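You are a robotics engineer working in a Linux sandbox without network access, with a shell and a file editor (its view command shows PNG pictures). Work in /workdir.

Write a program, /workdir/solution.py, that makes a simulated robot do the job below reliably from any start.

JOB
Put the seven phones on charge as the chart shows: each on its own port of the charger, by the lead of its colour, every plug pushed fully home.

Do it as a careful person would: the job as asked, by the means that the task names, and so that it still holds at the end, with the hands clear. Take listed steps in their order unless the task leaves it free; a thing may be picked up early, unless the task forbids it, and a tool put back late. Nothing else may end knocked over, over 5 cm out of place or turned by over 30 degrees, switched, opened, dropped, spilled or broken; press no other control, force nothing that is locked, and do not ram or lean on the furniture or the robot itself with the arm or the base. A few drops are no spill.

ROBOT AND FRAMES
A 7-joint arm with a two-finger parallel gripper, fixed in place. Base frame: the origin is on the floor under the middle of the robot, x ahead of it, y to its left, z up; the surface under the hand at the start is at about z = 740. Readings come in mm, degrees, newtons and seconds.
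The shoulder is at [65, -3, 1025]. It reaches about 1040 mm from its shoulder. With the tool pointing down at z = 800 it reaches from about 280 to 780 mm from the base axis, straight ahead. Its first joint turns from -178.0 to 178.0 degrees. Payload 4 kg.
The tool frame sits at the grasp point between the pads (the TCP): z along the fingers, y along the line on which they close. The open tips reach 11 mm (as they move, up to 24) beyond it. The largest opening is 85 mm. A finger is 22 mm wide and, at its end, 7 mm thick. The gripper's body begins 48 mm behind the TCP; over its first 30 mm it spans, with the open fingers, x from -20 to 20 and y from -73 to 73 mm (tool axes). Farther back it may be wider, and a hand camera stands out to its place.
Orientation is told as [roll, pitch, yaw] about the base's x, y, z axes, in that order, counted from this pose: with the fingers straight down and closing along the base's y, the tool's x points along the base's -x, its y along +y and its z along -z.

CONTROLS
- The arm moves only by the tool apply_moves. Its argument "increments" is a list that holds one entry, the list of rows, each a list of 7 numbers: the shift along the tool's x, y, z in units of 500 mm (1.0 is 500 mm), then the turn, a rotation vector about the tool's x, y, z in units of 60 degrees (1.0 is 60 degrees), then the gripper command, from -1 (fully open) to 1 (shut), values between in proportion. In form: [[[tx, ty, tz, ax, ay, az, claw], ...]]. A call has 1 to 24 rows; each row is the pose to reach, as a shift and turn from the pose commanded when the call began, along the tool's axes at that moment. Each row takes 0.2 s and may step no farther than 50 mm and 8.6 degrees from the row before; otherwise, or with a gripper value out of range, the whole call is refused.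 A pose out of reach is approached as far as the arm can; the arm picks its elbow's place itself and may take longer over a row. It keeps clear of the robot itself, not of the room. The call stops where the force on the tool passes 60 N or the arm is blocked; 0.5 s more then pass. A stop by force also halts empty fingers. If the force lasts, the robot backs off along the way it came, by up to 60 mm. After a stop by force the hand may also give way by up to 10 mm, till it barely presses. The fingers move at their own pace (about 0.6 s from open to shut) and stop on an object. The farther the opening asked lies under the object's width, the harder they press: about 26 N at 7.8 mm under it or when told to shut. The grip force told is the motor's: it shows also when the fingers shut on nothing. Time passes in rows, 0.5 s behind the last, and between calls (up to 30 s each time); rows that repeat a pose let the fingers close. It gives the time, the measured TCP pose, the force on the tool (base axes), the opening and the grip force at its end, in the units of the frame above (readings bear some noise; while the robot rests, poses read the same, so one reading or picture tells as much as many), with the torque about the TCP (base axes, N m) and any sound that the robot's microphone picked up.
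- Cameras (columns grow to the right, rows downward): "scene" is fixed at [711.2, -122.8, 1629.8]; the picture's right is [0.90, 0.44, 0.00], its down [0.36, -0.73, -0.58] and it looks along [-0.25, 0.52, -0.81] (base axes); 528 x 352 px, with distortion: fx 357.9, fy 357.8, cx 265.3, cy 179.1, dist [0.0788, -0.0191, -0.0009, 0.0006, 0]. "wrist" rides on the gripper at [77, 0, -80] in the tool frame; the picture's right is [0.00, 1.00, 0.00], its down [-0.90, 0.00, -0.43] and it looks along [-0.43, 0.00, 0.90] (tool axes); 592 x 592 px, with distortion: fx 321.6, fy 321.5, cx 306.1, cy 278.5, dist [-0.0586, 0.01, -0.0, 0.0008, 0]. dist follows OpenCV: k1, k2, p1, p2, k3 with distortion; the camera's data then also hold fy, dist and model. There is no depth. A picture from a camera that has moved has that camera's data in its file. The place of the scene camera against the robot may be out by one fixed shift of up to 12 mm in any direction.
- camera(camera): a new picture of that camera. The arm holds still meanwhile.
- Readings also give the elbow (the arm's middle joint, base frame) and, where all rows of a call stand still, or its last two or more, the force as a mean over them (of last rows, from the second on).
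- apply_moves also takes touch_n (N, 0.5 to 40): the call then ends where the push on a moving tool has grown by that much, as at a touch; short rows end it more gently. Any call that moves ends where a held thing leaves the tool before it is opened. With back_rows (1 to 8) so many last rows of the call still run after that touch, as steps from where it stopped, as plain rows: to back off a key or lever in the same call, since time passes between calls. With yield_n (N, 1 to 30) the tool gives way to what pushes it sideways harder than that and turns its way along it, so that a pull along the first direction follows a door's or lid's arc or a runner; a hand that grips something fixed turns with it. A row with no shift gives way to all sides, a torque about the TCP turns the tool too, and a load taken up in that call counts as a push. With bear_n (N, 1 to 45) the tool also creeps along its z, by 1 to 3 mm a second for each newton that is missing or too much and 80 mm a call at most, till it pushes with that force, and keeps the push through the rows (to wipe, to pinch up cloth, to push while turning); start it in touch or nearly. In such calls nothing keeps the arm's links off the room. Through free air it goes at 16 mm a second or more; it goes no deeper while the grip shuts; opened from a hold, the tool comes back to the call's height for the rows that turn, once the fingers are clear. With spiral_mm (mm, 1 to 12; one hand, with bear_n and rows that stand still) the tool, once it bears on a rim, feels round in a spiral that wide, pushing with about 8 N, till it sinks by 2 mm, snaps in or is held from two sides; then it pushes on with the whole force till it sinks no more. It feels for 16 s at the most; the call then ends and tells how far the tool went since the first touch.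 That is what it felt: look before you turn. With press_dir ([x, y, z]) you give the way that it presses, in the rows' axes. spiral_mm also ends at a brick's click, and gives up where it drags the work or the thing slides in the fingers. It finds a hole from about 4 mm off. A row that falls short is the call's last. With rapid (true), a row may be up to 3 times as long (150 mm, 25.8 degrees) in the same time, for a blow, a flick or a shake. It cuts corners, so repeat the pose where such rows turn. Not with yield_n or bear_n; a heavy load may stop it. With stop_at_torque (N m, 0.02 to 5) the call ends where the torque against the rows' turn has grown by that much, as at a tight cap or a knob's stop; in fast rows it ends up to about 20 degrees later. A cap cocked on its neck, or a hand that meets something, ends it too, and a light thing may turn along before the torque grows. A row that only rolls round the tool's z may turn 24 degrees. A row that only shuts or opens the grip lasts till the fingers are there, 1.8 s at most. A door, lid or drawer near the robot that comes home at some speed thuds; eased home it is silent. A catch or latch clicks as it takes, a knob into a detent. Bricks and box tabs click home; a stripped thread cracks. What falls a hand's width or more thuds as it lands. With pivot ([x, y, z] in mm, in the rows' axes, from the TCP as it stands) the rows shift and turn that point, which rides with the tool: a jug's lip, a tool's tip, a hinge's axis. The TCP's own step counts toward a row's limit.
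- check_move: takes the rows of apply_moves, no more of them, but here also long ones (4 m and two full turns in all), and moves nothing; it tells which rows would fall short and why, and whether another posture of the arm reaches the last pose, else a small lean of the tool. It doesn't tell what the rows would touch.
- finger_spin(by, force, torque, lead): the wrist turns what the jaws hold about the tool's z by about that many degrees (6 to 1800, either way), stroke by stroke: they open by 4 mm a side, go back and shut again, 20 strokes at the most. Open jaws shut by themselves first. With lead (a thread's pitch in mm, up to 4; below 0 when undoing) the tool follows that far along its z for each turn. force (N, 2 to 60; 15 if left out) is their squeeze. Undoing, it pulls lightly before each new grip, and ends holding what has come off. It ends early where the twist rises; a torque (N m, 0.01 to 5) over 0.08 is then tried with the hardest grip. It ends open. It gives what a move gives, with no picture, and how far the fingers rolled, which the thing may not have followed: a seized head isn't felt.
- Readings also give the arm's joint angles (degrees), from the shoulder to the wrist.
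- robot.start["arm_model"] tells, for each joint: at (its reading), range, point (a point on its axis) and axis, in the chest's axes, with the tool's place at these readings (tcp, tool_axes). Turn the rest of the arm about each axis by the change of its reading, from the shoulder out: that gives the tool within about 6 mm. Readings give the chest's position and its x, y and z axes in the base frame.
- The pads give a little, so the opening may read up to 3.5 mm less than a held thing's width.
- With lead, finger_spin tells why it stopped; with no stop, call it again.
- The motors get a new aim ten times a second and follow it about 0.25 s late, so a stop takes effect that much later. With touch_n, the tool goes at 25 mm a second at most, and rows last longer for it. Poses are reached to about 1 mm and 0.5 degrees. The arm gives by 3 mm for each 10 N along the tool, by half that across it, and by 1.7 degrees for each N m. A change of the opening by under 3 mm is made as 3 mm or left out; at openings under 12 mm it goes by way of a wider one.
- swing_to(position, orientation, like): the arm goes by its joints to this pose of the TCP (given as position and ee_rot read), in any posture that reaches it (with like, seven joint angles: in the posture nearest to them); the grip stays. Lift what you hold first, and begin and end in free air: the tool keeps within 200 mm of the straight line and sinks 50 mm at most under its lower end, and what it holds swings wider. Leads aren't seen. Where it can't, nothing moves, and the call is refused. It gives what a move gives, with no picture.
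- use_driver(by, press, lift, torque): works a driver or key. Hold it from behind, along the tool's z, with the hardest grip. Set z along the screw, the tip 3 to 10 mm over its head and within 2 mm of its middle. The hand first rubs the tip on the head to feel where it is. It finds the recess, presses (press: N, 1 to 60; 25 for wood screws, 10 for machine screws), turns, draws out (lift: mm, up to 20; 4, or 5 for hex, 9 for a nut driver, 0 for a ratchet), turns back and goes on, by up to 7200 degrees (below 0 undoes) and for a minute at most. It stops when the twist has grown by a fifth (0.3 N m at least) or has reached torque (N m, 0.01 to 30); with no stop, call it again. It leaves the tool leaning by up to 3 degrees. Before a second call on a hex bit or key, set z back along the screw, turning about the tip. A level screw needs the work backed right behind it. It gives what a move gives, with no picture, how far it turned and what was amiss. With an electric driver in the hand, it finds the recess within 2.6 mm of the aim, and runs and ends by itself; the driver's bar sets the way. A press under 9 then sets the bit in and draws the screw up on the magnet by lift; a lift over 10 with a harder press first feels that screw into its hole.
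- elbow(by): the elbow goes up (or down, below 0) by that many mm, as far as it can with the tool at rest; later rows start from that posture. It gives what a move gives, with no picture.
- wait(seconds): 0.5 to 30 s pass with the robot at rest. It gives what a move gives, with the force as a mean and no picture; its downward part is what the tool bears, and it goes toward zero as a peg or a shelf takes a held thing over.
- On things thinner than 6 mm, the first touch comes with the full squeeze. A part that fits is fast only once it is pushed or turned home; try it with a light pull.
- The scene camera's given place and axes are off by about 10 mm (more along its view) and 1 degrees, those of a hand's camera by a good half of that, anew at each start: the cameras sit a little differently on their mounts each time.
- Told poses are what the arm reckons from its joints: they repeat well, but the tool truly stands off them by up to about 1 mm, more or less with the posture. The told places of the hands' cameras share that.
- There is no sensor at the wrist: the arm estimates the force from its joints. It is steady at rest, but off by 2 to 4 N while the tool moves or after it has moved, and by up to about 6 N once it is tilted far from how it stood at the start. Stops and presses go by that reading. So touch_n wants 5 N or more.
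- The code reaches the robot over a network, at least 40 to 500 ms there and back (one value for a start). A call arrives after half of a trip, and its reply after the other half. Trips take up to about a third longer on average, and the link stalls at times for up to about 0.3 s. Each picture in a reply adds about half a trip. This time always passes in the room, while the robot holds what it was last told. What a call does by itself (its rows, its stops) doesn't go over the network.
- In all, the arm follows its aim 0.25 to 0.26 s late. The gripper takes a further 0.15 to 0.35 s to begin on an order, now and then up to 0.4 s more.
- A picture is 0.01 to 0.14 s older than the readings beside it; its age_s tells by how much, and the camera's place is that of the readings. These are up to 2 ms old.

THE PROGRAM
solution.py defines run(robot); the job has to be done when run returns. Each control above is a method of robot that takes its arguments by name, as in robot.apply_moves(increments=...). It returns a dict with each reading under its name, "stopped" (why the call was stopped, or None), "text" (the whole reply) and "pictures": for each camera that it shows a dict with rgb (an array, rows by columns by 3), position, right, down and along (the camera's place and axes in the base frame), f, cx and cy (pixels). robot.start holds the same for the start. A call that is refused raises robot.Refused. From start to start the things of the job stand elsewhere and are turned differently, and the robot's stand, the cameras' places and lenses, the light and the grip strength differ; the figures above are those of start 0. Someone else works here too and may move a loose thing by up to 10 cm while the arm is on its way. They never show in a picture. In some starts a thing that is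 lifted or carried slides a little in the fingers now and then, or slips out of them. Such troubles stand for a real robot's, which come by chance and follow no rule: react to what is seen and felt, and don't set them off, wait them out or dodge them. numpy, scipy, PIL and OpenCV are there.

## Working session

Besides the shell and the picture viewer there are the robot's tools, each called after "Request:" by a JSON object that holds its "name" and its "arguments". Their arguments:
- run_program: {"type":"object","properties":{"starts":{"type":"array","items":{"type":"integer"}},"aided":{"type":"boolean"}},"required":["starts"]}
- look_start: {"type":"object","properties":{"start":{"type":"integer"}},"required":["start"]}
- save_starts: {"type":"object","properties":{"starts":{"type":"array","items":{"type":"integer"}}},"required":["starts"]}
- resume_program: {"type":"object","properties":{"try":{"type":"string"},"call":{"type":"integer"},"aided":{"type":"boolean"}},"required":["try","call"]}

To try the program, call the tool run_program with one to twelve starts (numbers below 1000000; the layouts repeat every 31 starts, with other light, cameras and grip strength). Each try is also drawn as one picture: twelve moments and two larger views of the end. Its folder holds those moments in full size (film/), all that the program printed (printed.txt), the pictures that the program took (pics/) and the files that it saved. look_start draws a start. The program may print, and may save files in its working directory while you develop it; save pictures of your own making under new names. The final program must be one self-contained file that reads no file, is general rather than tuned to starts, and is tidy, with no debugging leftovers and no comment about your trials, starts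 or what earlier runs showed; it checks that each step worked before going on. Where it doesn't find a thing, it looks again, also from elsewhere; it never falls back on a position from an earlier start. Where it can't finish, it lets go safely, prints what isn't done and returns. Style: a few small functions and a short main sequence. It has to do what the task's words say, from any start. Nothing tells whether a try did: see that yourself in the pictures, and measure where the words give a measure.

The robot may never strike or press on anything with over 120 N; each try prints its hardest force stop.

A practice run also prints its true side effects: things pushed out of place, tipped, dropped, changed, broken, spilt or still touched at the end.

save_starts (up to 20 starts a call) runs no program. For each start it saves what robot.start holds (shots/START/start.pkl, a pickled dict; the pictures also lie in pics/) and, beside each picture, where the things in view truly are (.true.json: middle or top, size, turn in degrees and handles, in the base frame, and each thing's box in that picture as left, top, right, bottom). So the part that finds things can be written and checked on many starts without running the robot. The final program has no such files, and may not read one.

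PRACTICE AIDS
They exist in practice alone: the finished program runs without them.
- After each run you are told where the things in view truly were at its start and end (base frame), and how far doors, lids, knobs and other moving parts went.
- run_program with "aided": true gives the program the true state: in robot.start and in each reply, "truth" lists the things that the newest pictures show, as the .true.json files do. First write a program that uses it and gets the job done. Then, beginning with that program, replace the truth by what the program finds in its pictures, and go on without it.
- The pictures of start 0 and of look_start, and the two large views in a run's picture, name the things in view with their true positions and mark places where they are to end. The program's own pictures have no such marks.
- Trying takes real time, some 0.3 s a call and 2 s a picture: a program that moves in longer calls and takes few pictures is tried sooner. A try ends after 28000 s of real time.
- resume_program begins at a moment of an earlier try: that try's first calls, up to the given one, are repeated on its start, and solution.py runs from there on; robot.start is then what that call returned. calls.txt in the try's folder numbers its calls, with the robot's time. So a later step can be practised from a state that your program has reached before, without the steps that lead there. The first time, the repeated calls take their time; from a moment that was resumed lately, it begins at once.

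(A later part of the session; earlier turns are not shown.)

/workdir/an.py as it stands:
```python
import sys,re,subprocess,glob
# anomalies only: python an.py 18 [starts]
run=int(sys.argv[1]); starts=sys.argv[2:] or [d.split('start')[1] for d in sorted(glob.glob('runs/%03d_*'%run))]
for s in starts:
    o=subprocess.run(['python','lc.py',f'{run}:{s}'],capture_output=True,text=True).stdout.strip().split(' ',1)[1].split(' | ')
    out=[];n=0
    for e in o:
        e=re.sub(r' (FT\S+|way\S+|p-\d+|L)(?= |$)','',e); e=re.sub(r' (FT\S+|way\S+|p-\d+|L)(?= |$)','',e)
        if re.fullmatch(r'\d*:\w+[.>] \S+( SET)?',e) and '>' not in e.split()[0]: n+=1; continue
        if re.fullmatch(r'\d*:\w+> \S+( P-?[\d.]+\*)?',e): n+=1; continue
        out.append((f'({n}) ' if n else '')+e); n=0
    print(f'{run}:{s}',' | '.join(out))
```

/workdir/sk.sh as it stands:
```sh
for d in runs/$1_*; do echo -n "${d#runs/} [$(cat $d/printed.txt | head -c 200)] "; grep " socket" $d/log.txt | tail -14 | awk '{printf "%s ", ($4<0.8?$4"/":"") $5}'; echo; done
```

Request:
{"name": "run_program", "arguments": {"starts": [108,205,206,207,208,210,211,212,213,214,215,218]}}

```text
start 108: the program ran to its end; ended at 1036 s after 591 calls; force stops 0; side effects: none; picture: runs/024_start108/film.png
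truly, at the start (base frame, mm): white phone lead middle [53.0, 612.0, 742.0]; wide white plug middle [129.0, 688.0, 744.0], turned -33.0 degrees; small white plug middle [92.0, 712.0, 744.0], turned -33.0 degrees; red phone lead middle [169.0, 495.0, 742.0]; wide red plug middle [268.0, 542.0, 744.0], turned -51.0 degrees; small red plug middle [238.0, 573.0, 744.0], turned -48.0 degrees; yellow phone lead middle [182.0, 366.0, 744.0]; wide yellow plug middle [263.0, 439.0, 745.0], turned -40.0 degrees; round yellow plug middle [235.0, 458.0, 748.0], turned -46.0 degrees; blue phone lead middle [241.0, 423.0, 742.0]; wide blue plug middle [325.0, 490.0, 744.0], turned -40.0 degrees; small blue plug middle [292.0, 518.0, 744.0], turned -40.0 degrees; orange phone lead middle [386.0, 252.0, 742.0]; wide orange plug middle [412.0, 357.0, 744.0], turned -26.0 degrees; small orange plug middle [451.0, 337.0, 744.0], turned -26.0 degrees; green phone lead middle [475.0, 211.0, 742.0]
truly, at the end (base frame, mm): white phone lead middle [206.0, 598.0, 767.0]; wide white plug middle [362.0, 534.0, 777.0], turned -45.0 degrees; small white plug middle [143.0, 753.0, 777.0], turned -45.0 degrees; red phone lead middle [231.0, 545.0, 760.0]; wide red plug middle [382.0, 515.0, 777.0], turned -45.0 degrees; small red plug middle [201.0, 696.0, 777.0], turned -45.0 degrees; yellow phone lead middle [263.0, 500.0, 758.0]; wide yellow plug middle [401.0, 496.0, 777.0], turned -45.0 degrees; round yellow plug middle [262.0, 640.0, 777.0], turned -45.0 degrees; blue phone lead middle [300.0, 454.0, 758.0]; wide blue plug middle [420.0, 477.0, 777.0], turned -45.0 degrees; small blue plug middle [317.0, 579.0, 777.0], turned -45.0 degrees; orange phone lead middle [405.0, 347.0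, 758.0]; wide orange plug middle [439.0, 458.0, 777.0], turned -45.0 degrees; small orange plug middle [523.0, 374.0, 777.0], turned -45.0 degrees; green phone lead middle [450.0, 307.0, 759.0]

start 205: the program ran to its end; ended at 1387 s after 764 calls; force stops 0; side effects: none; picture: runs/024_start205/film.png
truly, at the start (base frame, mm): white phone lead middle [337.0, 465.0, 742.0]; wide white plug middle [437.0, 467.0, 744.0], turned -76.0 degrees; small white plug middle [442.0, 502.0, 744.0], turned -73.0 degrees; red phone lead middle [439.0, 389.0, 742.0]; wide red plug middle [546.0, 377.0, 744.0], turned -85.0 degrees; small red plug middle [542.0, 420.0, 744.0], turned -83.0 degrees; yellow phone lead middle [426.0, 293.0, 742.0]; wide yellow plug middle [526.0, 254.0, 744.0], turned -99.0 degrees; round yellow plug middle [537.0, 297.0, 744.0], turned -99.0 degrees; blue phone lead middle [400.0, 156.0, 742.0]; wide blue plug middle [503.0, 128.0, 744.0], turned -93.0 degrees; small blue plug middle [506.0, 172.0, 744.0], turned -93.0 degrees; orange phone lead middle [431.0, -71.0, 743.0]; wide orange plug middle [532.0, -40.0, 744.0], turned -82.0 degrees; small orange plug middle [538.0, -84.0, 744.0], turned -82.0 degrees; green phone lead middle [334.0, -43.0, 742.0]
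truly, at the end (base frame, mm): white phone lead middle [518.0, 326.0, 767.0]; wide white plug middle [584.0, 171.0, 777.0], turned -90.0 degrees; small white plug middle [584.0, 480.0, 777.0], turned -90.0 degrees; red phone lead middle [499.0, 271.0, 760.0]; wide red plug middle [584.0, 144.0, 777.0], turned -90.0 degrees; small red plug middle [584.0, 399.0, 777.0], turned -90.0 degrees; yellow phone lead middle [489.0, 217.0, 758.0]; wide yellow plug middle [584.0, 117.0, 777.0], turned -90.0 degrees; round yellow plug middle [588.0, 317.0, 777.0], turned -90.0 degrees; blue phone lead middle [483.0, 158.0, 758.0]; wide blue plug middle [584.0, 90.0, 777.0], turned -90.0 degrees; small blue plug middle [584.0, 235.0, 777.0], turned -90.0 degrees; orange phone lead middle [482.0, 11.0, 758.0]; wide orange plug middle [584.0, 63.0, 777.0], turned -90.0 degrees; small orange plug middle [584.0, -56.0, 777.0], turned -90.0 degrees; green phone lead middle [485.0, -51.0, 759.0]

start 206: the program ran to its end; ended at 1085 s after 629 calls; force stops 0; side effects: none; picture: runs/024_start206/film.png
truly, at the start (base frame, mm): white phone lead middle [-21.0, 769.0, 742.0]; wide white plug middle [86.0, 764.0, 744.0], turned -80.0 degrees; small white plug middle [79.0, 808.0, 744.0], turned -80.0 degrees; red phone lead middle [80.0, 594.0, 742.0]; wide red plug middle [187.0, 602.0, 744.0], turned -74.0 degrees; small red plug middle [175.0, 644.0, 744.0], turned -74.0 degrees; yellow phone lead middle [184.0, 499.0, 742.0]; wide yellow plug middle [284.0, 539.0, 744.0], turned -56.0 degrees; round yellow plug middle [262.0, 577.0, 744.0], turned -56.0 degrees; blue phone lead middle [283.0, 391.0, 742.0]; wide blue plug middle [388.0, 417.0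, 744.0], turned -64.0 degrees; small blue plug middle [368.0, 457.0, 744.0], turned -64.0 degrees; orange phone lead middle [292.0, 278.0, 742.0]; wide orange plug middle [345.0, 371.0, 744.0], turned -42.0 degrees; small orange plug middle [378.0, 342.0, 744.0], turned -42.0 degrees; green phone lead middle [422.0, 273.0, 742.0]
truly, at the end (base frame, mm): white phone lead middle [206.0, 598.0, 767.0]; wide white plug middle [363.0, 534.0, 777.0], turned -45.0 degrees; red phone lead middle [232.0, 545.0, 760.0]; wide red plug middle [382.0, 515.0, 777.0], turned -45.0 degrees; yellow phone lead middle [263.0, 499.0, 758.0]; wide yellow plug middle [401.0, 496.0, 777.0], turned -45.0 degrees; round yellow plug middle [263.0, 639.0, 777.0], turned -44.0 degrees; blue phone lead middle [300.0, 454.0, 758.0]; wide blue plug middle [420.0, 477.0, 777.0], turned -45.0 degrees; small blue plug middle [318.0, 579.0, 777.0], turned -45.0 degrees; orange phone lead middle [405.0, 347.0, 758.0]; wide orange plug middle [439.0, 458.0, 777.0], turned -45.0 degrees; small orange plug middle [523.0, 374.0, 777.0], turned -45.0 degrees; green phone lead middle [450.0, 307.0, 759.0]; wide green plug middle [458.0, 439.0, 777.0], turned -45.0 degrees; round green plug middle [583.0, 319.0, 777.0], turned -46.0 degrees

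start 207: the program ran to its end; ended at 1176 s after 708 calls; force stops 0; side effects: none; picture: runs/024_start207/film.png
truly, at the start (base frame, mm): white phone lead middle [-14.0, 631.0, 742.0]; wide white plug middle [94.0, 638.0, 744.0], turned -74.0 degrees; small white plug middle [81.0, 680.0, 744.0], turned -74.0 degrees; red phone lead middle [107.0, 480.0, 742.0]; wide red plug middle [214.0, 494.0, 744.0], turned -70.0 degrees; small red plug middle [199.0, 536.0, 744.0], turned -70.0 degrees; yellow phone lead middle [186.0, 343.0, 742.0]; wide yellow plug middle [278.0, 398.0, 744.0], turned -47.0 degrees; round yellow plug middle [251.0, 433.0, 744.0], turned -47.0 degrees; blue phone lead middle [285.0, 348.0, 742.0]; wide blue plug middle [361.0, 416.0, 744.0], turned -49.0 degrees; small blue plug middle [332.0, 449.0, 744.0], turned -49.0 degrees; orange phone lead middle [385.0, 226.0, 743.0]; wide orange plug middle [416.0, 337.0, 744.0], turned -21.0 degrees; small orange plug middle [451.0, 302.0, 744.0], turned -26.0 degrees; green phone lead middle [411.0, 139.0, 743.0]
truly, at the end (base frame, mm): white phone lead middle [206.0, 527.0, 767.0]; wide white plug middle [363.0, 463.0, 777.0], turned -45.0 degrees; small white plug middle [143.0, 683.0, 777.0], turned -45.0 degrees; red phone lead middle [232.0, 475.0, 760.0]; wide red plug middle [382.0, 444.0, 777.0], turned -45.0 degrees; small red plug middle [201.0, 625.0, 777.0], turned -45.0 degrees; yellow phone lead middle [263.0, 428.0, 758.0]; wide yellow plug middle [401.0, 425.0, 777.0], turned -45.0 degrees; round yellow plug middle [262.0, 569.0, 777.0], turned -45.0 degrees; blue phone lead middle [309.0, 377.0, 758.0]; wide blue plug middle [420.0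, 406.0, 777.0], turned -45.0 degrees; small blue plug middle [317.0, 509.0, 777.0], turned -45.0 degrees; orange phone lead middle [405.0, 276.0, 758.0]; wide orange plug middle [439.0, 387.0, 777.0], turned -45.0 degrees; small orange plug middle [523.0, 304.0, 777.0], turned -45.0 degrees; green phone lead middle [450.0, 236.0, 759.0]

start 208: the program ran to its end; ended at 1424 s after 831 calls; force stops 0; side effects: none; picture: runs/024_start208/film.png
truly, at the start (base frame, mm): white phone lead middle [-33.0, 576.0, 742.0]; wide white plug middle [74.0, 567.0, 744.0], turned -83.0 degrees; small white plug middle [68.0, 611.0, 744.0], turned -83.0 degrees; red phone lead middle [92.0, 378.0, 742.0]; wide red plug middle [160.0, 462.0, 744.0], turned -27.0 degrees; small red plug middle [120.0, 481.0, 744.0], turned -27.0 degrees; yellow phone lead middle [290.0, 355.0, 743.0]; wide yellow plug middle [355.0, 439.0, 744.0], turned -27.0 degrees; round yellow plug middle [318.0, 462.0, 744.0], turned -28.0 degrees; blue phone lead middle [196.0, 332.0, 742.0]; wide blue plug middle [303.0, 338.0, 744.0], turned -75.0 degrees; small blue plug middle [291.0, 380.0, 744.0], turned -75.0 degrees; orange phone lead middle [391.0, 204.0, 743.0]; wide orange plug middle [401.0, 308.0, 744.0], turned -20.0 degrees; small orange plug middle [445.0, 301.0, 744.0], turned -18.0 degrees; green phone lead middle [413.0, 185.0, 743.0]
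truly, at the end (base frame, mm): white phone lead middle [206.0, 526.0, 767.0]; wide white plug middle [363.0, 463.0, 777.0], turned -45.0 degrees; small white plug middle [144.0, 682.0, 777.0], turned -44.0 degrees; red phone lead middle [231.0, 474.0, 760.0]; wide red plug middle [382.0, 444.0, 777.0], turned -45.0 degrees; small red plug middle [202.0, 625.0, 777.0], turned -44.0 degrees; yellow phone lead middle [264.0, 428.0, 759.0]; wide yellow plug middle [401.0, 425.0, 777.0], turned -45.0 degrees; round yellow plug middle [263.0, 569.0, 777.0], turned -45.0 degrees; blue phone lead middle [300.0, 383.0, 758.0]; wide blue plug middle [420.0, 406.0, 777.0], turned -45.0 degrees; small blue plug middle [317.0, 509.0, 777.0], turned -45.0 degrees; orange phone lead middle [405.0, 276.0, 758.0]; wide orange plug middle [439.0, 387.0, 777.0], turned -45.0 degrees; small orange plug middle [523.0, 303.0, 777.0], turned -45.0 degrees; green phone lead middle [450.0, 236.0, 759.0]

start 210: the program ran to its end; ended at 1316 s after 721 calls; force stops 0; side effects: none; picture: runs/024_start210/film.png
truly, at the start (base frame, mm): white phone lead middle [26.0, 736.0, 742.0]; wide white plug middle [127.0, 773.0, 744.0], turned -58.0 degrees; small white plug middle [103.0, 810.0, 744.0], turned -58.0 degrees; red phone lead middle [121.0, 502.0, 742.0]; wide red plug middle [184.0, 589.0, 744.0], turned -24.0 degrees; small red plug middle [143.0, 607.0, 744.0], turned -24.0 degrees; yellow phone lead middle [215.0, 499.0, 742.0]; wide yellow plug middle [289.0, 577.0, 744.0], turned -32.0 degrees; round yellow plug middle [254.0, 603.0, 744.0], turned -32.0 degrees; blue phone lead middle [281.0, 419.0, 742.0]; wide blue plug middle [347.0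, 504.0, 744.0], turned -26.0 degrees; small blue plug middle [307.0, 523.0, 744.0], turned -26.0 degrees; orange phone lead middle [389.0, 322.0, 742.0]; wide orange plug middle [406.0, 428.0, 744.0], turned -21.0 degrees; small orange plug middle [447.0, 413.0, 744.0], turned -21.0 degrees; green phone lead middle [471.0, 218.0, 742.0]
truly, at the end (base frame, mm): white phone lead middle [242.0, 633.0, 766.0]; wide white plug middle [398.0, 569.0, 777.0], turned -45.0 degrees; small white plug middle [179.0, 789.0, 777.0], turned -44.0 degrees; red phone lead middle [267.0, 580.0, 759.0]; wide red plug middle [417.0, 550.0, 777.0], turned -46.0 degrees; small red plug middle [237.0, 730.0, 776.0], turned -43.0 degrees; yellow phone lead middle [298.0, 535.0, 758.0]; wide yellow plug middle [436.0, 531.0, 777.0], turned -45.0 degrees; round yellow plug middle [297.0, 676.0, 777.0], turned -45.0 degrees; blue phone lead middle [335.0, 490.0, 757.0]; wide blue plug middle [455.0, 512.0, 777.0], turned -45.0 degrees; small blue plug middle [353.0, 615.0, 777.0], turned -45.0 degrees; orange phone lead middle [440.0, 382.0, 758.0]; wide orange plug middle [475.0, 493.0, 777.0], turned -45.0 degrees; small orange plug middle [558.0, 410.0, 777.0], turned -45.0 degrees; green phone lead middle [476.0, 354.0, 759.0]

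start 211: the program ran to its end; ended at 1398 s after 747 calls; force stops 0; side effects: none; picture: runs/024_start211/film.png
truly, at the start (base frame, mm): white phone lead middle [-38.0, 677.0, 742.0]; wide white plug middle [59.0, 723.0, 744.0], turned -53.0 degrees; small white plug middle [32.0, 758.0, 744.0], turned -53.0 degrees; red phone lead middle [31.0, 618.0, 742.0]; wide red plug middle [136.0, 641.0, 744.0], turned -65.0 degrees; small red plug middle [118.0, 681.0, 744.0], turned -65.0 degrees; yellow phone lead middle [227.0, 502.0, 744.0]; wide yellow plug middle [289.0, 589.0, 744.0], turned -24.0 degrees; round yellow plug middle [251.0, 611.0, 744.0], turned -22.0 degrees; blue phone lead middle [243.0, 403.0, 743.0]; wide blue plug middle [348.0, 435.0, 744.0], turned -63.0 degrees; small blue plug middle [322.0, 470.0, 745.0], turned -66.0 degrees; orange phone lead middle [362.0, 341.0, 742.0]; wide orange plug middle [409.0, 438.0, 744.0], turned -38.0 degrees; small orange plug middle [443.0, 411.0, 744.0], turned -38.0 degrees; green phone lead middle [439.0, 259.0, 742.0]
truly, at the end (base frame, mm): white phone lead middle [206.0, 668.0, 767.0]; wide white plug middle [362.0, 605.0, 777.0], turned -45.0 degrees; small white plug middle [143.0, 824.0, 777.0], turned -44.0 degrees; red phone lead middle [231.0, 616.0, 760.0]; wide red plug middle [382.0, 586.0, 777.0], turned -45.0 degrees; small red plug middle [201.0, 766.0, 777.0], turned -45.0 degrees; yellow phone lead middle [263.0, 570.0, 758.0]; wide yellow plug middle [401.0, 567.0, 777.0], turned -45.0 degrees; round yellow plug middle [262.0, 711.0, 777.0], turned -45.0 degrees; blue phone lead middle [300.0, 525.0, 758.0]; wide blue plug middle [420.0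, 548.0, 777.0], turned -45.0 degrees; small blue plug middle [317.0, 650.0, 777.0], turned -45.0 degrees; orange phone lead middle [405.0, 418.0, 758.0]; wide orange plug middle [439.0, 528.0, 777.0], turned -45.0 degrees; small orange plug middle [523.0, 445.0, 777.0], turned -45.0 degrees; green phone lead middle [450.0, 378.0, 759.0]

start 212: the program ran to its end; ended at 1050 s after 646 calls; force stops 0; side effects: none; picture: runs/024_start212/film.png
truly, at the start (base frame, mm): white phone lead middle [55.0, 605.0, 742.0]; wide white plug middle [118.0, 692.0, 744.0], turned -24.0 degrees; small white plug middle [78.0, 710.0, 744.0], turned -24.0 degrees; red phone lead middle [106.0, 480.0, 742.0]; wide red plug middle [173.0, 565.0, 744.0], turned -26.0 degrees; small red plug middle [134.0, 584.0, 744.0], turned -26.0 degrees; yellow phone lead middle [160.0, 410.0, 742.0]; wide yellow plug middle [235.0, 487.0, 744.0], turned -32.0 degrees; round yellow plug middle [199.0, 514.0, 744.0], turned -32.0 degrees; blue phone lead middle [300.0, 377.0, 744.0]; wide blue plug middle [346.0, 483.0, 745.0], turned -14.0 degrees; small blue plug middle [306.0, 474.0, 744.0], turned -22.0 degrees; orange phone lead middle [322.0, 365.0, 743.0]; wide orange plug middle [408.0, 430.0, 744.0], turned -64.0 degrees; small orange plug middle [426.0, 389.0, 744.0], turned -61.0 degrees; green phone lead middle [353.0, 233.0, 743.0]
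truly, at the end (base frame, mm): white phone lead middle [206.0, 598.0, 767.0]; wide white plug middle [362.0, 534.0, 777.0], turned -45.0 degrees; small white plug middle [143.0, 754.0, 777.0], turned -45.0 degrees; red phone lead middle [231.0, 546.0, 760.0]; wide red plug middle [382.0, 515.0, 777.0], turned -45.0 degrees; small red plug middle [201.0, 696.0, 777.0], turned -45.0 degrees; yellow phone lead middle [263.0, 499.0, 758.0]; wide yellow plug middle [401.0, 496.0, 777.0], turned -45.0 degrees; round yellow plug middle [262.0, 639.0, 777.0], turned -44.0 degrees; blue phone lead middle [300.0, 454.0, 758.0]; wide blue plug middle [420.0, 477.0, 777.0], turned -45.0 degrees; small blue plug middle [317.0, 580.0, 777.0], turned -45.0 degrees; orange phone lead middle [405.0, 347.0, 758.0]; wide orange plug middle [439.0, 458.0, 777.0], turned -45.0 degrees; small orange plug middle [523.0, 374.0, 777.0], turned -45.0 degrees; green phone lead middle [450.0, 307.0, 759.0]

start 213: the program ran to its end; ended at 1124 s after 688 calls; force stops 0; side effects: none; picture: runs/024_start213/film.png
truly, at the start (base frame, mm): white phone lead middle [-9.0, 543.0, 742.0]; wide white plug middle [87.0, 592.0, 744.0], turned -51.0 degrees; small white plug middle [59.0, 626.0, 744.0], turned -51.0 degrees; red phone lead middle [78.0, 404.0, 742.0]; wide red plug middle [156.0, 479.0, 744.0], turned -34.0 degrees; small red plug middle [119.0, 503.0, 744.0], turned -34.0 degrees; yellow phone lead middle [232.0, 365.0, 742.0]; wide yellow plug middle [285.0, 458.0, 744.0], turned -17.0 degrees; round yellow plug middle [244.0, 475.0, 744.0], turned -17.0 degrees; blue phone lead middle [271.0, 259.0, 742.0]; wide blue plug middle [332.0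, 352.0, 744.0], turned -29.0 degrees; small blue plug middle [296.0, 358.0, 744.0], turned -25.0 degrees; orange phone lead middle [331.0, 314.0, 746.0]; wide orange plug middle [417.0, 379.0, 744.0], turned -63.0 degrees; small orange plug middle [434.0, 339.0, 744.0], turned -66.0 degrees; green phone lead middle [332.0, 160.0, 742.0]
truly, at the end (base frame, mm): white phone lead middle [206.0, 527.0, 767.0]; wide white plug middle [363.0, 463.0, 777.0], turned -45.0 degrees; small white plug middle [143.0, 683.0, 777.0], turned -45.0 degrees; red phone lead middle [231.0, 474.0, 760.0]; wide red plug middle [382.0, 444.0, 777.0], turned -45.0 degrees; small red plug middle [201.0, 625.0, 777.0], turned -45.0 degrees; yellow phone lead middle [263.0, 428.0, 758.0]; wide yellow plug middle [401.0, 425.0, 777.0], turned -45.0 degrees; round yellow plug middle [262.0, 569.0, 777.0], turned -45.0 degrees; blue phone lead middle [300.0, 384.0, 758.0]; wide blue plug middle [420.0, 406.0, 777.0], turned -45.0 degrees; small blue plug middle [317.0, 509.0, 777.0], turned -45.0 degrees; orange phone lead middle [403.0, 279.0, 759.0]; wide orange plug middle [439.0, 387.0, 777.0], turned -45.0 degrees; small orange plug middle [523.0, 304.0, 777.0], turned -45.0 degrees; green phone lead middle [450.0, 236.0, 759.0]

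start 214: the program ran to its end; ended at 1048 s after 664 calls; force stops 0; side effects: none; picture: runs/024_start214/film.png
truly, at the start (base frame, mm): white phone lead middle [41.0, 579.0, 742.0]; wide white plug middle [134.0, 633.0, 744.0], turned -48.0 degrees; small white plug middle [105.0, 665.0, 744.0], turned -48.0 degrees; red phone lead middle [133.0, 573.0, 742.0]; wide red plug middle [227.0, 619.0, 744.0], turned -60.0 degrees; small red plug middle [204.0, 657.0, 744.0], turned -60.0 degrees; yellow phone lead middle [236.0, 433.0, 742.0]; wide yellow plug middle [328.0, 489.0, 744.0], turned -47.0 degrees; round yellow plug middle [300.0, 523.0, 744.0], turned -47.0 degrees; blue phone lead middle [320.0, 365.0, 742.0]; wide blue plug middle [424.0, 395.0, 744.0], turned -62.0 degrees; small blue plug middle [403.0, 434.0, 744.0], turned -62.0 degrees; orange phone lead middle [467.0, 241.0, 742.0]; wide orange plug middle [473.0, 343.0, 744.0], turned -18.0 degrees; small orange plug middle [520.0, 340.0, 744.0], turned -18.0 degrees; green phone lead middle [488.0, 226.0, 744.0]
truly, at the end (base frame, mm): white phone lead middle [277.0, 598.0, 767.0]; wide white plug middle [433.0, 534.0, 777.0], turned -45.0 degrees; small white plug middle [214.0, 754.0, 777.0], turned -45.0 degrees; red phone lead middle [303.0, 544.0, 760.0]; wide red plug middle [452.0, 515.0, 777.0], turned -45.0 degrees; small red plug middle [272.0, 696.0, 777.0], turned -45.0 degrees; yellow phone lead middle [333.0, 499.0, 758.0]; wide yellow plug middle [471.0, 496.0, 777.0], turned -45.0 degrees; round yellow plug middle [333.0, 640.0, 777.0], turned -45.0 degrees; blue phone lead middle [371.0, 454.0, 758.0]; wide blue plug middle [490.0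, 477.0, 777.0], turned -45.0 degrees; small blue plug middle [388.0, 580.0, 777.0], turned -45.0 degrees; orange phone lead middle [476.0, 347.0, 759.0]; wide orange plug middle [510.0, 458.0, 777.0], turned -45.0 degrees; small orange plug middle [593.0, 374.0, 777.0], turned -45.0 degrees; green phone lead middle [521.0, 307.0, 759.0]

start 215: the program ran to its end; ended at 1201 s after 827 calls; force stops 0; side effects: none; picture: runs/024_start215/film.png
truly, at the start (base frame, mm): white phone lead middle [-20.0, 623.0, 742.0]; wide white plug middle [63.0, 691.0, 744.0], turned -39.0 degrees; small white plug middle [29.0, 719.0, 744.0], turned -39.0 degrees; red phone lead middle [82.0, 504.0, 743.0]; wide red plug middle [131.0, 599.0, 745.0], turned -18.0 degrees; small red plug middle [88.0, 612.0, 744.0], turned -15.0 degrees; yellow phone lead middle [158.0, 501.0, 743.0]; wide yellow plug middle [243.0, 568.0, 744.0], turned -39.0 degrees; round yellow plug middle [211.0, 598.0, 744.0], turned -39.0 degrees; blue phone lead middle [190.0, 400.0, 742.0]; wide blue plug middle [265.0, 477.0, 744.0], turned -32.0 degrees; small blue plug middle [227.0, 500.0, 744.0], turned -32.0 degrees; orange phone lead middle [324.0, 294.0, 743.0]; wide orange plug middle [329.0, 402.0, 744.0], turned -14.0 degrees; small orange plug middle [370.0, 389.0, 744.0], turned -17.0 degrees; green phone lead middle [342.0, 219.0, 743.0]
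truly, at the end (base frame, mm): white phone lead middle [171.0, 632.0, 767.0]; wide white plug middle [327.0, 569.0, 777.0], turned -45.0 degrees; small white plug middle [108.0, 788.0, 777.0], turned -45.0 degrees; red phone lead middle [196.0, 581.0, 760.0]; wide red plug middle [346.0, 550.0, 777.0], turned -45.0 degrees; small red plug middle [166.0, 731.0, 777.0], turned -45.0 degrees; yellow phone lead middle [227.0, 535.0, 758.0]; wide yellow plug middle [365.0, 531.0, 777.0], turned -45.0 degrees; round yellow plug middle [227.0, 675.0, 777.0], turned -45.0 degrees; blue phone lead middle [265.0, 489.0, 758.0]; wide blue plug middle [385.0, 512.0, 777.0], turned -45.0 degrees; small blue plug middle [282.0, 615.0, 777.0], turned -45.0 degrees; orange phone lead middle [370.0, 382.0, 758.0]; wide orange plug middle [404.0, 493.0, 777.0], turned -45.0 degrees; small orange plug middle [487.0, 410.0, 777.0], turned -45.0 degrees; green phone lead middle [415.0, 342.0, 759.0]

start 218: the program ran to its end; ended at 1383 s after 835 calls; force stops 0; side effects: none; picture: runs/024_start218/film.png
truly, at the start (base frame, mm): white phone lead middle [36.0, 549.0, 743.0]; wide white plug middle [107.0, 630.0, 745.0], turned -35.0 degrees; small white plug middle [69.0, 651.0, 744.0], turned -31.0 degrees; red phone lead middle [67.0, 543.0, 743.0]; wide red plug middle [173.0, 561.0, 744.0], turned -66.0 degrees; small red plug middle [156.0, 602.0, 744.0], turned -68.0 degrees; yellow phone lead middle [134.0, 368.0, 742.0]; wide yellow plug middle [242.0, 372.0, 744.0], turned -76.0 degrees; round yellow plug middle [235.0, 416.0, 744.0], turned -77.0 degrees; blue phone lead middle [225.0, 374.0, 743.0]; wide blue plug middle [329.0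, 400.0, 744.0], turned -64.0 degrees; small blue plug middle [309.0, 439.0, 744.0], turned -63.0 degrees; orange phone lead middle [327.0, 230.0, 742.0]; wide orange plug middle [407.0, 302.0, 744.0], turned -60.0 degrees; small orange plug middle [428.0, 264.0, 744.0], turned -60.0 degrees; green phone lead middle [345.0, 135.0, 742.0]
truly, at the end (base frame, mm): white phone lead middle [211.0, 528.0, 787.0]; wide white plug middle [363.0, 463.0, 777.0], turned -45.0 degrees; small white plug middle [143.0, 683.0, 777.0], turned -45.0 degrees; red phone lead middle [231.0, 474.0, 761.0]; wide red plug middle [382.0, 444.0, 777.0], turned -45.0 degrees; small red plug middle [201.0, 625.0, 777.0], turned -45.0 degrees; yellow phone lead middle [263.0, 429.0, 758.0]; wide yellow plug middle [401.0, 425.0, 777.0], turned -45.0 degrees; round yellow plug middle [262.0, 569.0, 777.0], turned -45.0 degrees; blue phone lead middle [300.0, 383.0, 758.0]; wide blue plug middle [420.0, 406.0, 777.0], turned -45.0 degrees; small blue plug middle [317.0, 509.0, 777.0], turned -45.0 degrees; orange phone lead middle [405.0, 276.0, 758.0]; wide orange plug middle [439.0, 387.0, 777.0], turned -45.0 degrees; small orange plug middle [523.0, 304.0, 777.0], turned -45.0 degrees; green phone lead middle [451.0, 236.0, 759.0]
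```

```bash
cd /workdir && sh sk.sh 024 2>&1 | tail -60 && cat final.sh && wc -l parts/*.py
```

```text
024_start108 [] -1.25 -0.75 -1.25 -1.5 -1.25 -2.0 -1.0 -1.25 -0.25 -1.5 -0.5 -1.5 0.5 0.61/-1.0 
024_start205 [] -0.0 0.25 -0.0 -0.5 -0.75 -1.0 -0.0 -0.25 -0.0 -0.5 -0.25 -0.5 -0.0 0.53/-0.5 
024_start206 [] -0.0 0.25 -0.25 -0.5 -0.25 -1.0 -0.5 -0.5 -0.25 -0.75 -0.75 -0.5 -0.25 0.61/-0.5 
024_start207 [] -0.25 0.75 -0.75 -0.5 -1.0 -0.5 -0.75 -0.25 -0.25 -0.5 -0.75 -0.25 -0.25 0.66/-0.0 
024_start208 [] -0.75 0.75 -1.0 -0.5 -1.5 -0.5 -1.0 -0.25 -0.0 -0.25 -0.5 -0.5 0.25 0.62/-0.25 
024_start210 [] 0.5 0.5 1.0 -0.25 -0.5 -0.75 -0.25 -0.0 -0.5 -0.75 -1.0 -1.0 -1.25 0.67/-0.25 
024_start211 [] 0.5 0.5 0.25 -0.5 -0.5 -0.75 -0.5 -0.25 -0.5 -0.5 -1.0 -0.5 -1.0 0.68/-0.0 
024_start212 [] 0.5 1.0 0.5 -0.0 -0.5 -0.5 -0.25 0.5 -0.75 -0.5 -1.25 -0.5 -1.25 0.67/-0.0 
024_start213 [] 1.0 1.5 0.5 0.25 -0.0 -0.25 -0.0 0.5 -0.0 -0.0 -0.5 -0.0 -0.5 0.69/0.5 
024_start214 [] -0.0 1.0 -0.0 -0.0 -0.25 -0.0 -0.0 -0.0 -0.0 -0.0 -0.75 -0.25 -0.25 0.68/0.5 
024_start215 [] 0.75 0.5 0.5 -0.25 -0.25 -0.25 -0.0 -0.25 -0.25 -0.25 -1.0 -0.75 -0.75 0.68/-0.5 
024_start218 [] 0.5 0.75 -0.25 -0.0 -0.5 -1.25 -0.0 -0.0 0.25 -0.25 -0.5 -0.25 -0.0 0.66/0.25 
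cat parts/base.py parts/calib.py parts/plugs.py parts/job.py | grep -vE '^\s*(log\(|_NOTE)' > ${1:-solution.py}
  209 parts/base.py
  112 parts/calib.py
   46 parts/dev.py
  546 parts/job.py
  200 parts/plugs.py
   20 parts/survey0.py
 1133 total
```

```bash
cd /workdir && python an.py 24 2>&1 | tail -80
```

```text
24:108 (2) 21:yelR. -155,117,-1 tilt(-4 z4.5 0.99) SET | (7) 36:bluW. -67,76,1 SET [re/ye 380 0.94] [gr/bl 383 0.94] | (14) 591 CHECK
24:205 (15) 42:oraW. -57,-48,31 SET [re/wh 387 0.97] [gr/or 388 1.0] [or/gr 382 1.0] HOOKgr-or | (19) 764 CHECK blw0.53/-0.5
24:206 (31) 629 CHECK
24:207 (11) 31:whiS. -51,430,1 SET [re/ye 386 1.0] [gr/or 384 0.93] [or/gr 380 0.44] HOOKgr-or | (19) 708 CHECK
24:208 (5) 18:bluS. -118,73,-29 DRAW62 [-180 74.] [36.9 0 0.] w2.9 | (12) 46:yelR. -50,201,7 DRAW56 [-106 198.] [41.0 0 0.] w2.9 | 48:yelR. -85,201,3 SET [re/wh 386 0.82] [gr/or 381 0.71] [or/gr 383 0.42] HOOKgr-or | (5) 89:whiS> -54,391,2 P-3.6 P-2.6 P3.7* | (13) 831 CHECK
24:210 (15) 37:whiS. -48,459,3 SET [or/gr 387 0.67] | (5) 76:whiW> -74,335,-23 tilt(-3 z4.0 1.08) P3.0 P3.4 P3.8 P4.0 P3.5 P3.5 P3.6 SET | 79:whiW> -103,348,5 FF3.2/-1 FF2.2/-1 P2.9* | (8) 721 CHECK
24:211 (15) 42:whiW. -114,337,-27 SET [ye/bl 354 0.8] [bl/ye 390 0.8] HOOKbl-ye | (4) 62:bluS. -83,166,2 SET [ye/bl 386 1.0] [bl/gr 387 0.98] | (1) 86:blaS> -55,-309,-1 low(0:2.2) low(-38:1.8) P2.7* | (12) 747 CHECK
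24:212 (18) 40:whiS. -87,408,20 SET [re/ye 388 1.0] [wh/re 386 0.89] [bl/gr 365 0.96] | (14) 646 CHECK
24:213 (6) 24:bluS. -131,54,19 tilt(43 z5.0 0.62) SET | (1) 27:bluW. -101,25,-29 w1.9 | (10) 47:whiS. -105,412,13 SET [re/wh 387 0.65] [bl/gr 387 0.88] | (14) 688 CHECK
24:214 (12) 33:whiW. -153,363,-3 tilt(-4 z4.0 1.06) SET | (1) 36:whiS. -131,419,37 SET [ye/re 387 0.66] [bl/gr 386 0.87] | (14) 664 CHECK
24:215 (15) 37:whiS. -116,398,7 SET [re/ye 384 0.81] [ye/re 386 0.63] HOOKre-ye | (4) 60:redW. -90,247,9 SET [gr/or 383 0.72] [or/gr 385 0.62] HOOKgr-or | (19) 827 CHECK
24:218 (14) 36:whiS. -84,422,14 SET [ye/bl 384 0.94] [bl/ye 387 0.96] HOOKye-bl | (4) 56:yelW. -89,165,5 SET [wh/re 387 0.82] [re/wh 381 0.62] HOOKwh-re | (4) 79:whiW. -87,329,4 SET [bl/gr 387 0.72] | (14) 835 CHECK
```

```bash
cd /workdir && sh final.sh && wc solution.py && sed -n 1,330p solution.py
```

```text
 1044  6702 49753 solution.py
"""Puts seven phones on charge: the phone in bay k goes to port k by the chart's k-th colour.

The station is the charger with its racks. Its frame has the origin on the table under the middle port,
x into the charger and y to the left. Lengths are in mm, angles in degrees.
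"""
import itertools
from collections import namedtuple

import cv2
import numpy as np
from scipy.sparse import diags
from scipy.sparse.csgraph import dijkstra
from scipy.spatial.transform import Rotation

TABLE = 740.0
BAY_Y = [391, 309, 227, 145, -145, -227, -309]
PORT_Y = [81, 54, 27, 0, -27, -54, -81]
PORT_Z = 38.0
COLOURS = ["white", "red", "yellow", "blue", "orange", "green", "black"]
PHONE_KIND = dict(zip(COLOURS, ["small", "small", "round", "small", "small", "round", "small"]))
# Body length, body width and length of the metal tip.
KINDS = {"wide": (22, 16, 10), "small": (20, 13.5, 8), "round": (21, 11, 14), "cable": (20, 10, 0)}
TINTS = {"red": (0.7, -0.37, -0.33), "orange": (0.54, -0.03, -0.51), "yellow": (0.33, 0.28, -0.61),
         "green": (-0.38, 0.41, -0.03), "blue": (-0.56, -0.2, 0.76)}
SHOULDER = np.array([60.0, 0.0, 1025.0])
DOWN = np.diag([-1.0, 1.0, -1.0])
CAMERA_AT = np.array([76.6, 0.0, -80.4])
CAMERA_AXES = Rotation.from_euler("xyz", [-25.5, 0, 90], degrees=True).as_matrix()
UP = np.array([0.0, 0.0, 1.0])
FINGER_TIP = 24.0

End = namedtuple("End", "colour kind")
Plug = namedtuple("Plug", "end at yaw pitch score wideness")
Grip = namedtuple("Grip", "at angles opening plug")
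Job = namedtuple("Job", "arm station lying seated")
ENDS = [End(colour, kind) for colour in COLOURS for kind in (PHONE_KIND[colour], "wide")]
# Plugs of different leads whose lanes lie side by side.
NEIGHBOURS = [(ENDS[outer], ENDS[inner]) for outer, inner in ((7, 9), (5, 6), (3, 4), (1, 2), (11, 8), (13, 10))]


# Geometry, pictures and moves

def turn(yaw, pitch=0.0, roll=0.0):
    return Rotation.from_euler("ZYX", [yaw, pitch, roll], degrees=True).as_matrix()


def wrap(angle):
    return (angle + 180) % 360 - 180


def bearing(point):
    """The direction of a point as seen from the shoulder."""
    return np.degrees(np.arctan2(point[1] - SHOULDER[1], point[0] - SHOULDER[0]))


def lattice(centre, span, step):
    """All points within the spans round a centre, a step apart."""
    axes = [c + np.arange(-a, a + 1e-6, b) for c, a, b in zip(centre, span, step)]
    return np.stack(np.meshgrid(*axes), -1).reshape(-1, len(axes))


class View:
    """A picture with the place and lens of its camera."""

    def __init__(self, picture, mount=np.zeros(6)):
        self.rgb = picture["rgb"]
        self.lens = np.array([[picture["f"], 0, picture["cx"]], [0, picture["fy"], picture["cy"]], [0, 0, 1]])
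        self.dist = np.array(picture["dist"], float)
        self.hand_axes = np.array([picture[k] for k in ("right", "down", "along")], float).T @ CAMERA_AXES.T
        self.hand = picture["position"] - self.hand_axes @ CAMERA_AT
        self.remount(mount)

    def remount(self, mount):
        axes = self.hand_axes @ Rotation.from_rotvec(mount[3:], degrees=True).as_matrix()
        self.at, self.axes = self.hand + self.hand_axes @ mount[:3] + axes @ CAMERA_AT, axes @ CAMERA_AXES

    def project(self, points):
        c = (points - self.at) @ self.axes
        xy = np.clip(c[..., :2] / np.maximum(c[..., 2:], 1), -1.6, 1.6)
        x, y, r = xy[..., 0], xy[..., 1], (xy ** 2).sum(-1)
        k1, k2, p1, p2, _ = self.dist
        g = 1 + k1 * r + k2 * r * r
        xy = np.stack([x * g + 2 * p1 * x * y + p2 * (r + 2 * x * x), y * g + 2 * p2 * x * y + p1 * (r + 2 * y * y)], -1)
        return xy * np.diag(self.lens)[:2] + self.lens[:2, 2]

    def rays(self, pixels):
        flat = cv2.undistortPoints(np.asarray(pixels, float).reshape(-1, 1, 2), self.lens, self.dist)[:, 0]
        rays = np.c_[flat, np.ones(len(flat))]
        return rays / np.linalg.norm(rays, axis=1, keepdims=True)

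    def sample(self, image, points):
        """The image's values where these base points show."""
        uv = self.project(points).astype(np.float32)
        return cv2.remap(image, uv[..., 0], uv[..., 1], cv2.INTER_LINEAR, borderValue=[float(np.median(image[::8, ::8]))] * 4)

    def sees(self, points):
        """Which points lie in the picture and are not behind the open fingers."""
        u, v = np.moveaxis(self.project(points), -1, 0)
        return (np.abs(u - 296) < 290) & (v > 6) & ((v < 315) | ((np.abs(u - 306) < 70) & (v < 480)))

    def shade(self, blur):
        return cv2.GaussianBlur(np.log(self.rgb.astype(np.float32).mean(2) + 10), (0, 0), blur)


class Arm:
    """Straight moves in the base frame. Yaw is not wrapped, so it also tells the winding of the last joint."""

    def __init__(self, robot):
        self.robot, self.reply, self.opening, self.mount = robot, robot.start, 85.0, np.zeros(6)
        self.bias, self.snaps = np.zeros(3), 0
        view = View(robot.start["pictures"]["wrist"])
        ahead = (view.hand - robot.start["position"]) @ view.hand_axes[:, 2] / CAMERA_AXES[2, 2]
        self.camera_ahead = ahead if abs(ahead) > 1 else 0
        self.angles = np.array([robot.start["joint angles"][6] - 180 + bearing(robot.start["position"]), 0, 0])
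        self.sync()

    def measured(self):
        return self.reply["position"] + self.bias

    def side(self):
        """The side to which the last joint is wound."""
        return 1 if self.angles[0] > bearing(self.at) - 180 else -1

    def sync(self):
        roll, pitch, yaw = self.reply["ee_rot"]
        self.at = self.measured()
        self.angles = np.array([self.angles[0] + wrap(yaw - self.angles[0]), pitch, roll])

    def rows(self, poses):
        axes, claw = turn(*self.angles) @ DOWN, float(np.clip(1 - self.opening / 42.5, -1, 1))
        return [[*(axes.T @ (at - self.at) / 500),
                 *(Rotation.from_matrix(axes.T @ turn(*angles) @ DOWN).as_rotvec(degrees=True) / 60), claw]
                for at, angles in poses]

    def move(self, at=None, angles=None, opening=None, step=45.0, hold=0, **options):
        """Returns whether the move ran to its end."""
        at = self.at if at is None else np.asarray(at, float)
        angles = self.angles if angles is None else np.asarray(angles, float)
        self.opening = self.opening if opening is None else opening
        count = int(max(np.linalg.norm(at - self.at) / step, np.linalg.norm(angles - self.angles) / 7.5)) + 1
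        poses = list(zip(np.linspace(self.at, at, count + 1), np.linspace(self.angles, angles, count + 1)))[1:]
        poses += poses[-1:] * hold
        while poses:
            part, poses = poses[:22], poses[22:]
            self.reply = self.robot.apply_moves(increments=[self.rows(part)], **options)
            self.snaps += "snap" in self.reply["text"]
            if self.reply["stopped"] or "out of reach" in self.reply["text"]:
                self.sync()
                return False
            self.at, self.angles = part[-1]
        return True

    def look(self):
        """Takes a picture; from then on the arm counts its position as the picture does."""
        picture = self.robot.camera(camera="wrist")["pictures"]["wrist"]
        position = picture["position"] - self.camera_ahead * np.array(picture["along"])
        view = View({**picture, "position": position}, self.mount)
        change = view.hand - self.measured()
        self.at, self.bias = self.at + change, self.bias + change
        if np.linalg.norm(self.at - view.hand) > 3:
            self.sync()
        return view

    def look_at(self, target, distance, angles):
        axes = turn(*angles) @ DOWN
        self.move(target - axes @ (CAMERA_AT + distance * CAMERA_AXES[:, 2]), angles, opening=85, hold=1)
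        return self.look()


def place(poses, points):
    """Station points as base points, for each pose (x, y, yaw)."""
    poses = np.atleast_2d(poses)
    c, s = np.cos(np.radians(poses[:, 2:3])), np.sin(np.radians(poses[:, 2:3]))
    x, y, z = np.asarray(points, float).T[:3]
    return np.stack([poses[:, :1] + c * x - s * y, poses[:, 1:2] + s * x + c * y, TABLE + z + 0 * c], -1)


def spot(station, x, y, z):
    """A station point as a base point."""
    return place(station, [(x, y, z)])[0, 0]


def local(station, points):
    """Base points as station points."""
    return (points - [*station[:2], TABLE]) @ turn(station[2])


def likeness(values, pattern):
    """The correlation of each row of values with the pattern."""
    values, pattern = values - values.mean(-1, keepdims=True), pattern - pattern.mean()
    return values @ pattern / np.sqrt((values ** 2).sum(-1) + 1e-3 * len(pattern)) / np.linalg.norm(pattern)


# Finding the station and calibrating the hand camera

def spot_station(view, poses):
    """The pose at which the dark charger and phones stand out best from the table, and its score."""
    marks = [(x, y, 68, -1) for x in (12, 70, 120, 190) for y in (-88, -40, 0, 40, 88)]
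    marks += [(x, y + d, 47, -1) for y in np.delete(BAY_Y, [2, 5]) for x in (15, 40, 125) for d in (-24, 24)]
    marks += [(x, y, 0, 1) for x in (-15, -45) for y in range(-380, 461, 40)]
    marks += [(x, y, 0, 1) for x in (20, 70, 120) for y in (-390, -420, 470, 500)]
    marks = np.array(marks + [(220, y, 0, 1) for y in (-320, -280, 300, 350, 400)], float)
    for blur in (2, 1):
        shade = view.shade(blur)
        scores = np.concatenate([likeness(view.sample(shade, place(part, marks)), marks[:, 3])
                                 for part in np.array_split(poses, len(poses) // 5000 + 1)])
        best = poses[scores.argmax()]
        poses = lattice(best, (24, 24, 5), (3, 3, 0.5))
    return best, scores.max()


def feature_tracks(views):
    """Features seen in three or more views, as arrays: track number, view number, ray in the camera's axes."""
    sift, found, owner = cv2.SIFT_create(1500, contrastThreshold=0.02, enable_precise_upscale=True), [], {}
    for view in views:
        grey = (255 * (view.rgb.mean(2) / 255) ** 0.6).astype(np.uint8)
        keys, marks = sift.detectAndCompute(grey, None)
        found.append((view.rays([k.pt for k in keys]), np.sqrt(marks / marks.sum(1, keepdims=True))))

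    def root(node):
        while owner.setdefault(node, node) != node:
            node = owner[node]
        return node

    for i, j in itertools.combinations(range(len(views)), 2):
        for m, second in cv2.BFMatcher().knnMatch(found[i][1], found[j][1], k=2):
            a, b = found[i][0][m.queryIdx], found[j][0][m.trainIdx]
            if m.distance < 0.75 * second.distance and np.linalg.norm(a - b) > 0.01:
                normal = np.cross(views[i].axes @ a, views[j].axes @ b)
                if abs(normal @ (views[i].at - views[j].at)) < 12 * np.linalg.norm(normal):
                    owner[root((i, *a))] = root((j, *b))
    groups = {}
    for node in list(owner):
        groups.setdefault(root(node), []).append(node)
    groups = [g for g in groups.values() if len({node[0] for node in g}) == len(g) >= 3]
    table = np.array([(k, *node) for k, g in enumerate(groups) for node in g]).reshape(-1, 5)
    return table[:, 0].astype(int), table[:, 1].astype(int), table[:, 2:]


def feature_misses(views, tracks, mount):
    """How far (pixels) each ray passes by the point where its track's rays meet, and that point's distance."""
    track, seen, ray = tracks
    for view in views:
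        view.remount(mount)
    at = np.array([view.at for view in views])[seen]
    way = np.einsum("nij,nj->ni", np.array([view.axes for view in views])[seen], ray)
    across = np.eye(3) - way[:, :, None] * way[:, None, :]
    left, right = np.zeros((track.max() + 1, 3, 3)), np.zeros((track.max() + 1, 3, 1))
    np.add.at(left, track, across)
    np.add.at(right, track, across @ at[:, :, None])
    towards = np.linalg.solve(left + 1e-9 * np.eye(3), right)[track, :, 0] - at
    distance = np.linalg.norm(towards, axis=1)
    return (towards / distance[:, None] - way) * views[0].lens[0, 0], distance


def agree(views, tracks, mount, free, limits):
    """Changes the mount along the free directions till the views agree on their features."""
    for limit in np.repeat(limits, 2):
        miss, distance = feature_misses(views, tracks, mount)
        size = np.linalg.norm(miss, axis=1)
        good = ~np.isin(tracks[0], tracks[0][(size > limit) | (distance < 100) | (distance > 700)])
        slope = np.array([(feature_misses(views, tracks, mount + 1e-4 * d)[0] - miss).ravel() / 1e-4 for d in free])
        weighted = slope * np.repeat(good / (1 + (3 * size / limit) ** 2), 3)
        mount = mount - np.linalg.solve(weighted @ slope.T + 1e-3 * np.eye(len(free)), weighted @ miss.ravel()) @ free
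    return mount, good.sum()


def finger_shift(views, mount):
    """The camera's shift that puts the outline of the open pads on their picture."""
    edges = [(11, 44, z, 0, 1, 0) for z in range(-20, 5, 2)] + [(11, 49.1, z, 0, -1, 0) for z in range(-22, -8)]
    edges += [(x, 42.5, 9.9, 0, 0, 1) for x in range(-5, 7)] + [(-10.8, 42.5, z, -1, 0, 0) for z in range(-20, 3, 2)]
    edges = np.vstack([edges, np.array(edges) * [1, -1, 1, 1, -1, 1]])
    grey = np.percentile([view.rgb.mean(2) for view in views], 75, axis=0).astype(np.float32)
    view, shift = views[0], np.zeros(3)
    view.remount(mount)
    for span, gap in ((6, 0.8), (1.2, 0.4), (0.4, 0.4)):
        shifts = lattice(shift, [span] * 3, [span / 8] * 3)
        light, dark = (view.sample(grey, view.hand + (edges[:, :3] + side * edges[:, 3:] - shifts[:, None]) @ view.hand_axes.T)
                       for side in (gap, -gap))
        shift = shifts[(light - dark).sum(1).argmax()]
    return shift


def fit_mount(views):
    """Shift and turn of the hand camera on its mount, and the number of features that bear it out."""
    tracks = feature_tracks(views)
    mount, _ = agree(views, tracks, np.zeros(6), np.eye(6), [12, 6, 3, 2, 1.2])
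    for _ in range(2):
        mount[:3] += finger_shift(views, mount)
        mount, support = agree(views, tracks, mount, np.eye(6)[3:], [4, 2, 1.2])
    for view in views:
        view.remount(mount)
    return mount, support


def rim_marks(width, height):
    """Points (y, z, lightness) on a port's light rim, inside it and around it."""
    angle = np.radians(np.arange(0, 360, 15))
    ring = np.c_[np.cos(angle), np.sin(angle)]
    if width > height:
        ring /= np.abs(ring).max(1, keepdims=True)
    return np.vstack([np.c_[ring * (np.array([width, height]) / 2 + out), np.full(len(ring), light)]
                      for out, light in ((0, 1), (-1.3, -0.7), (1.3, -0.3))])


def fit_charger(views, pose):
    """The charger's pose from the digits and port rims on its face, and how well the rims match.

    The wide search is repeated round its own result, since the row of digits also fits fairly well one port aside.
    """
    digits = [(0, y + a, 54.5 + b, 1) for y in PORT_Y for a in (-1.5, 1.5) for b in (-3, 0, 3)]
    digits += [(0, y + a, z, -1) for y in PORT_Y for a, z in ((-11, 54), (11, 54), (-11, 45), (11, 45), (0, 65), (0, 28))]
    rims = [(0, y + a, PORT_Z + b, light) for y in PORT_Y for a, b, light in rim_marks(14, 6.7)]
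    searches = [(digits, 2.5, (51, 75, 8), (3, 2.5, 2))] * 3 + [(digits, 2, (4, 4, 2), (0.5, 0.5, 0.5))]
    searches += [(rims, 0.7, (2, 2, 1), (0.4, 0.4, 0.25)), (rims, 0.7, (0.4, 0.4, 0.3), (0.1, 0.1, 0.1))]
    for marks, blur, span, step in searches:
        marks, poses = np.array(marks), lattice(pose, span, step)
        points = place(poses, marks)
        scores = np.mean([likeness(view.sample(view.shade(blur), points), marks[:, 3]) for view in views], 0)
        pose = poses[scores.argmax()]
    return pose, scores.max()


# Seeing plugs and cables

def colour_share(view, table, colour):
    """For each pixel, how much it looks like a lead of this colour (0 to 1); table is the table's own colour."""
    ratio = (cv2.GaussianBlur(view.rgb.astype(np.float32), (0, 0), 0.6) + 8) / (table + 8)
    tint = ratio / ratio.mean(2, keepdims=True) - 1
    if colour not in TINTS:
```

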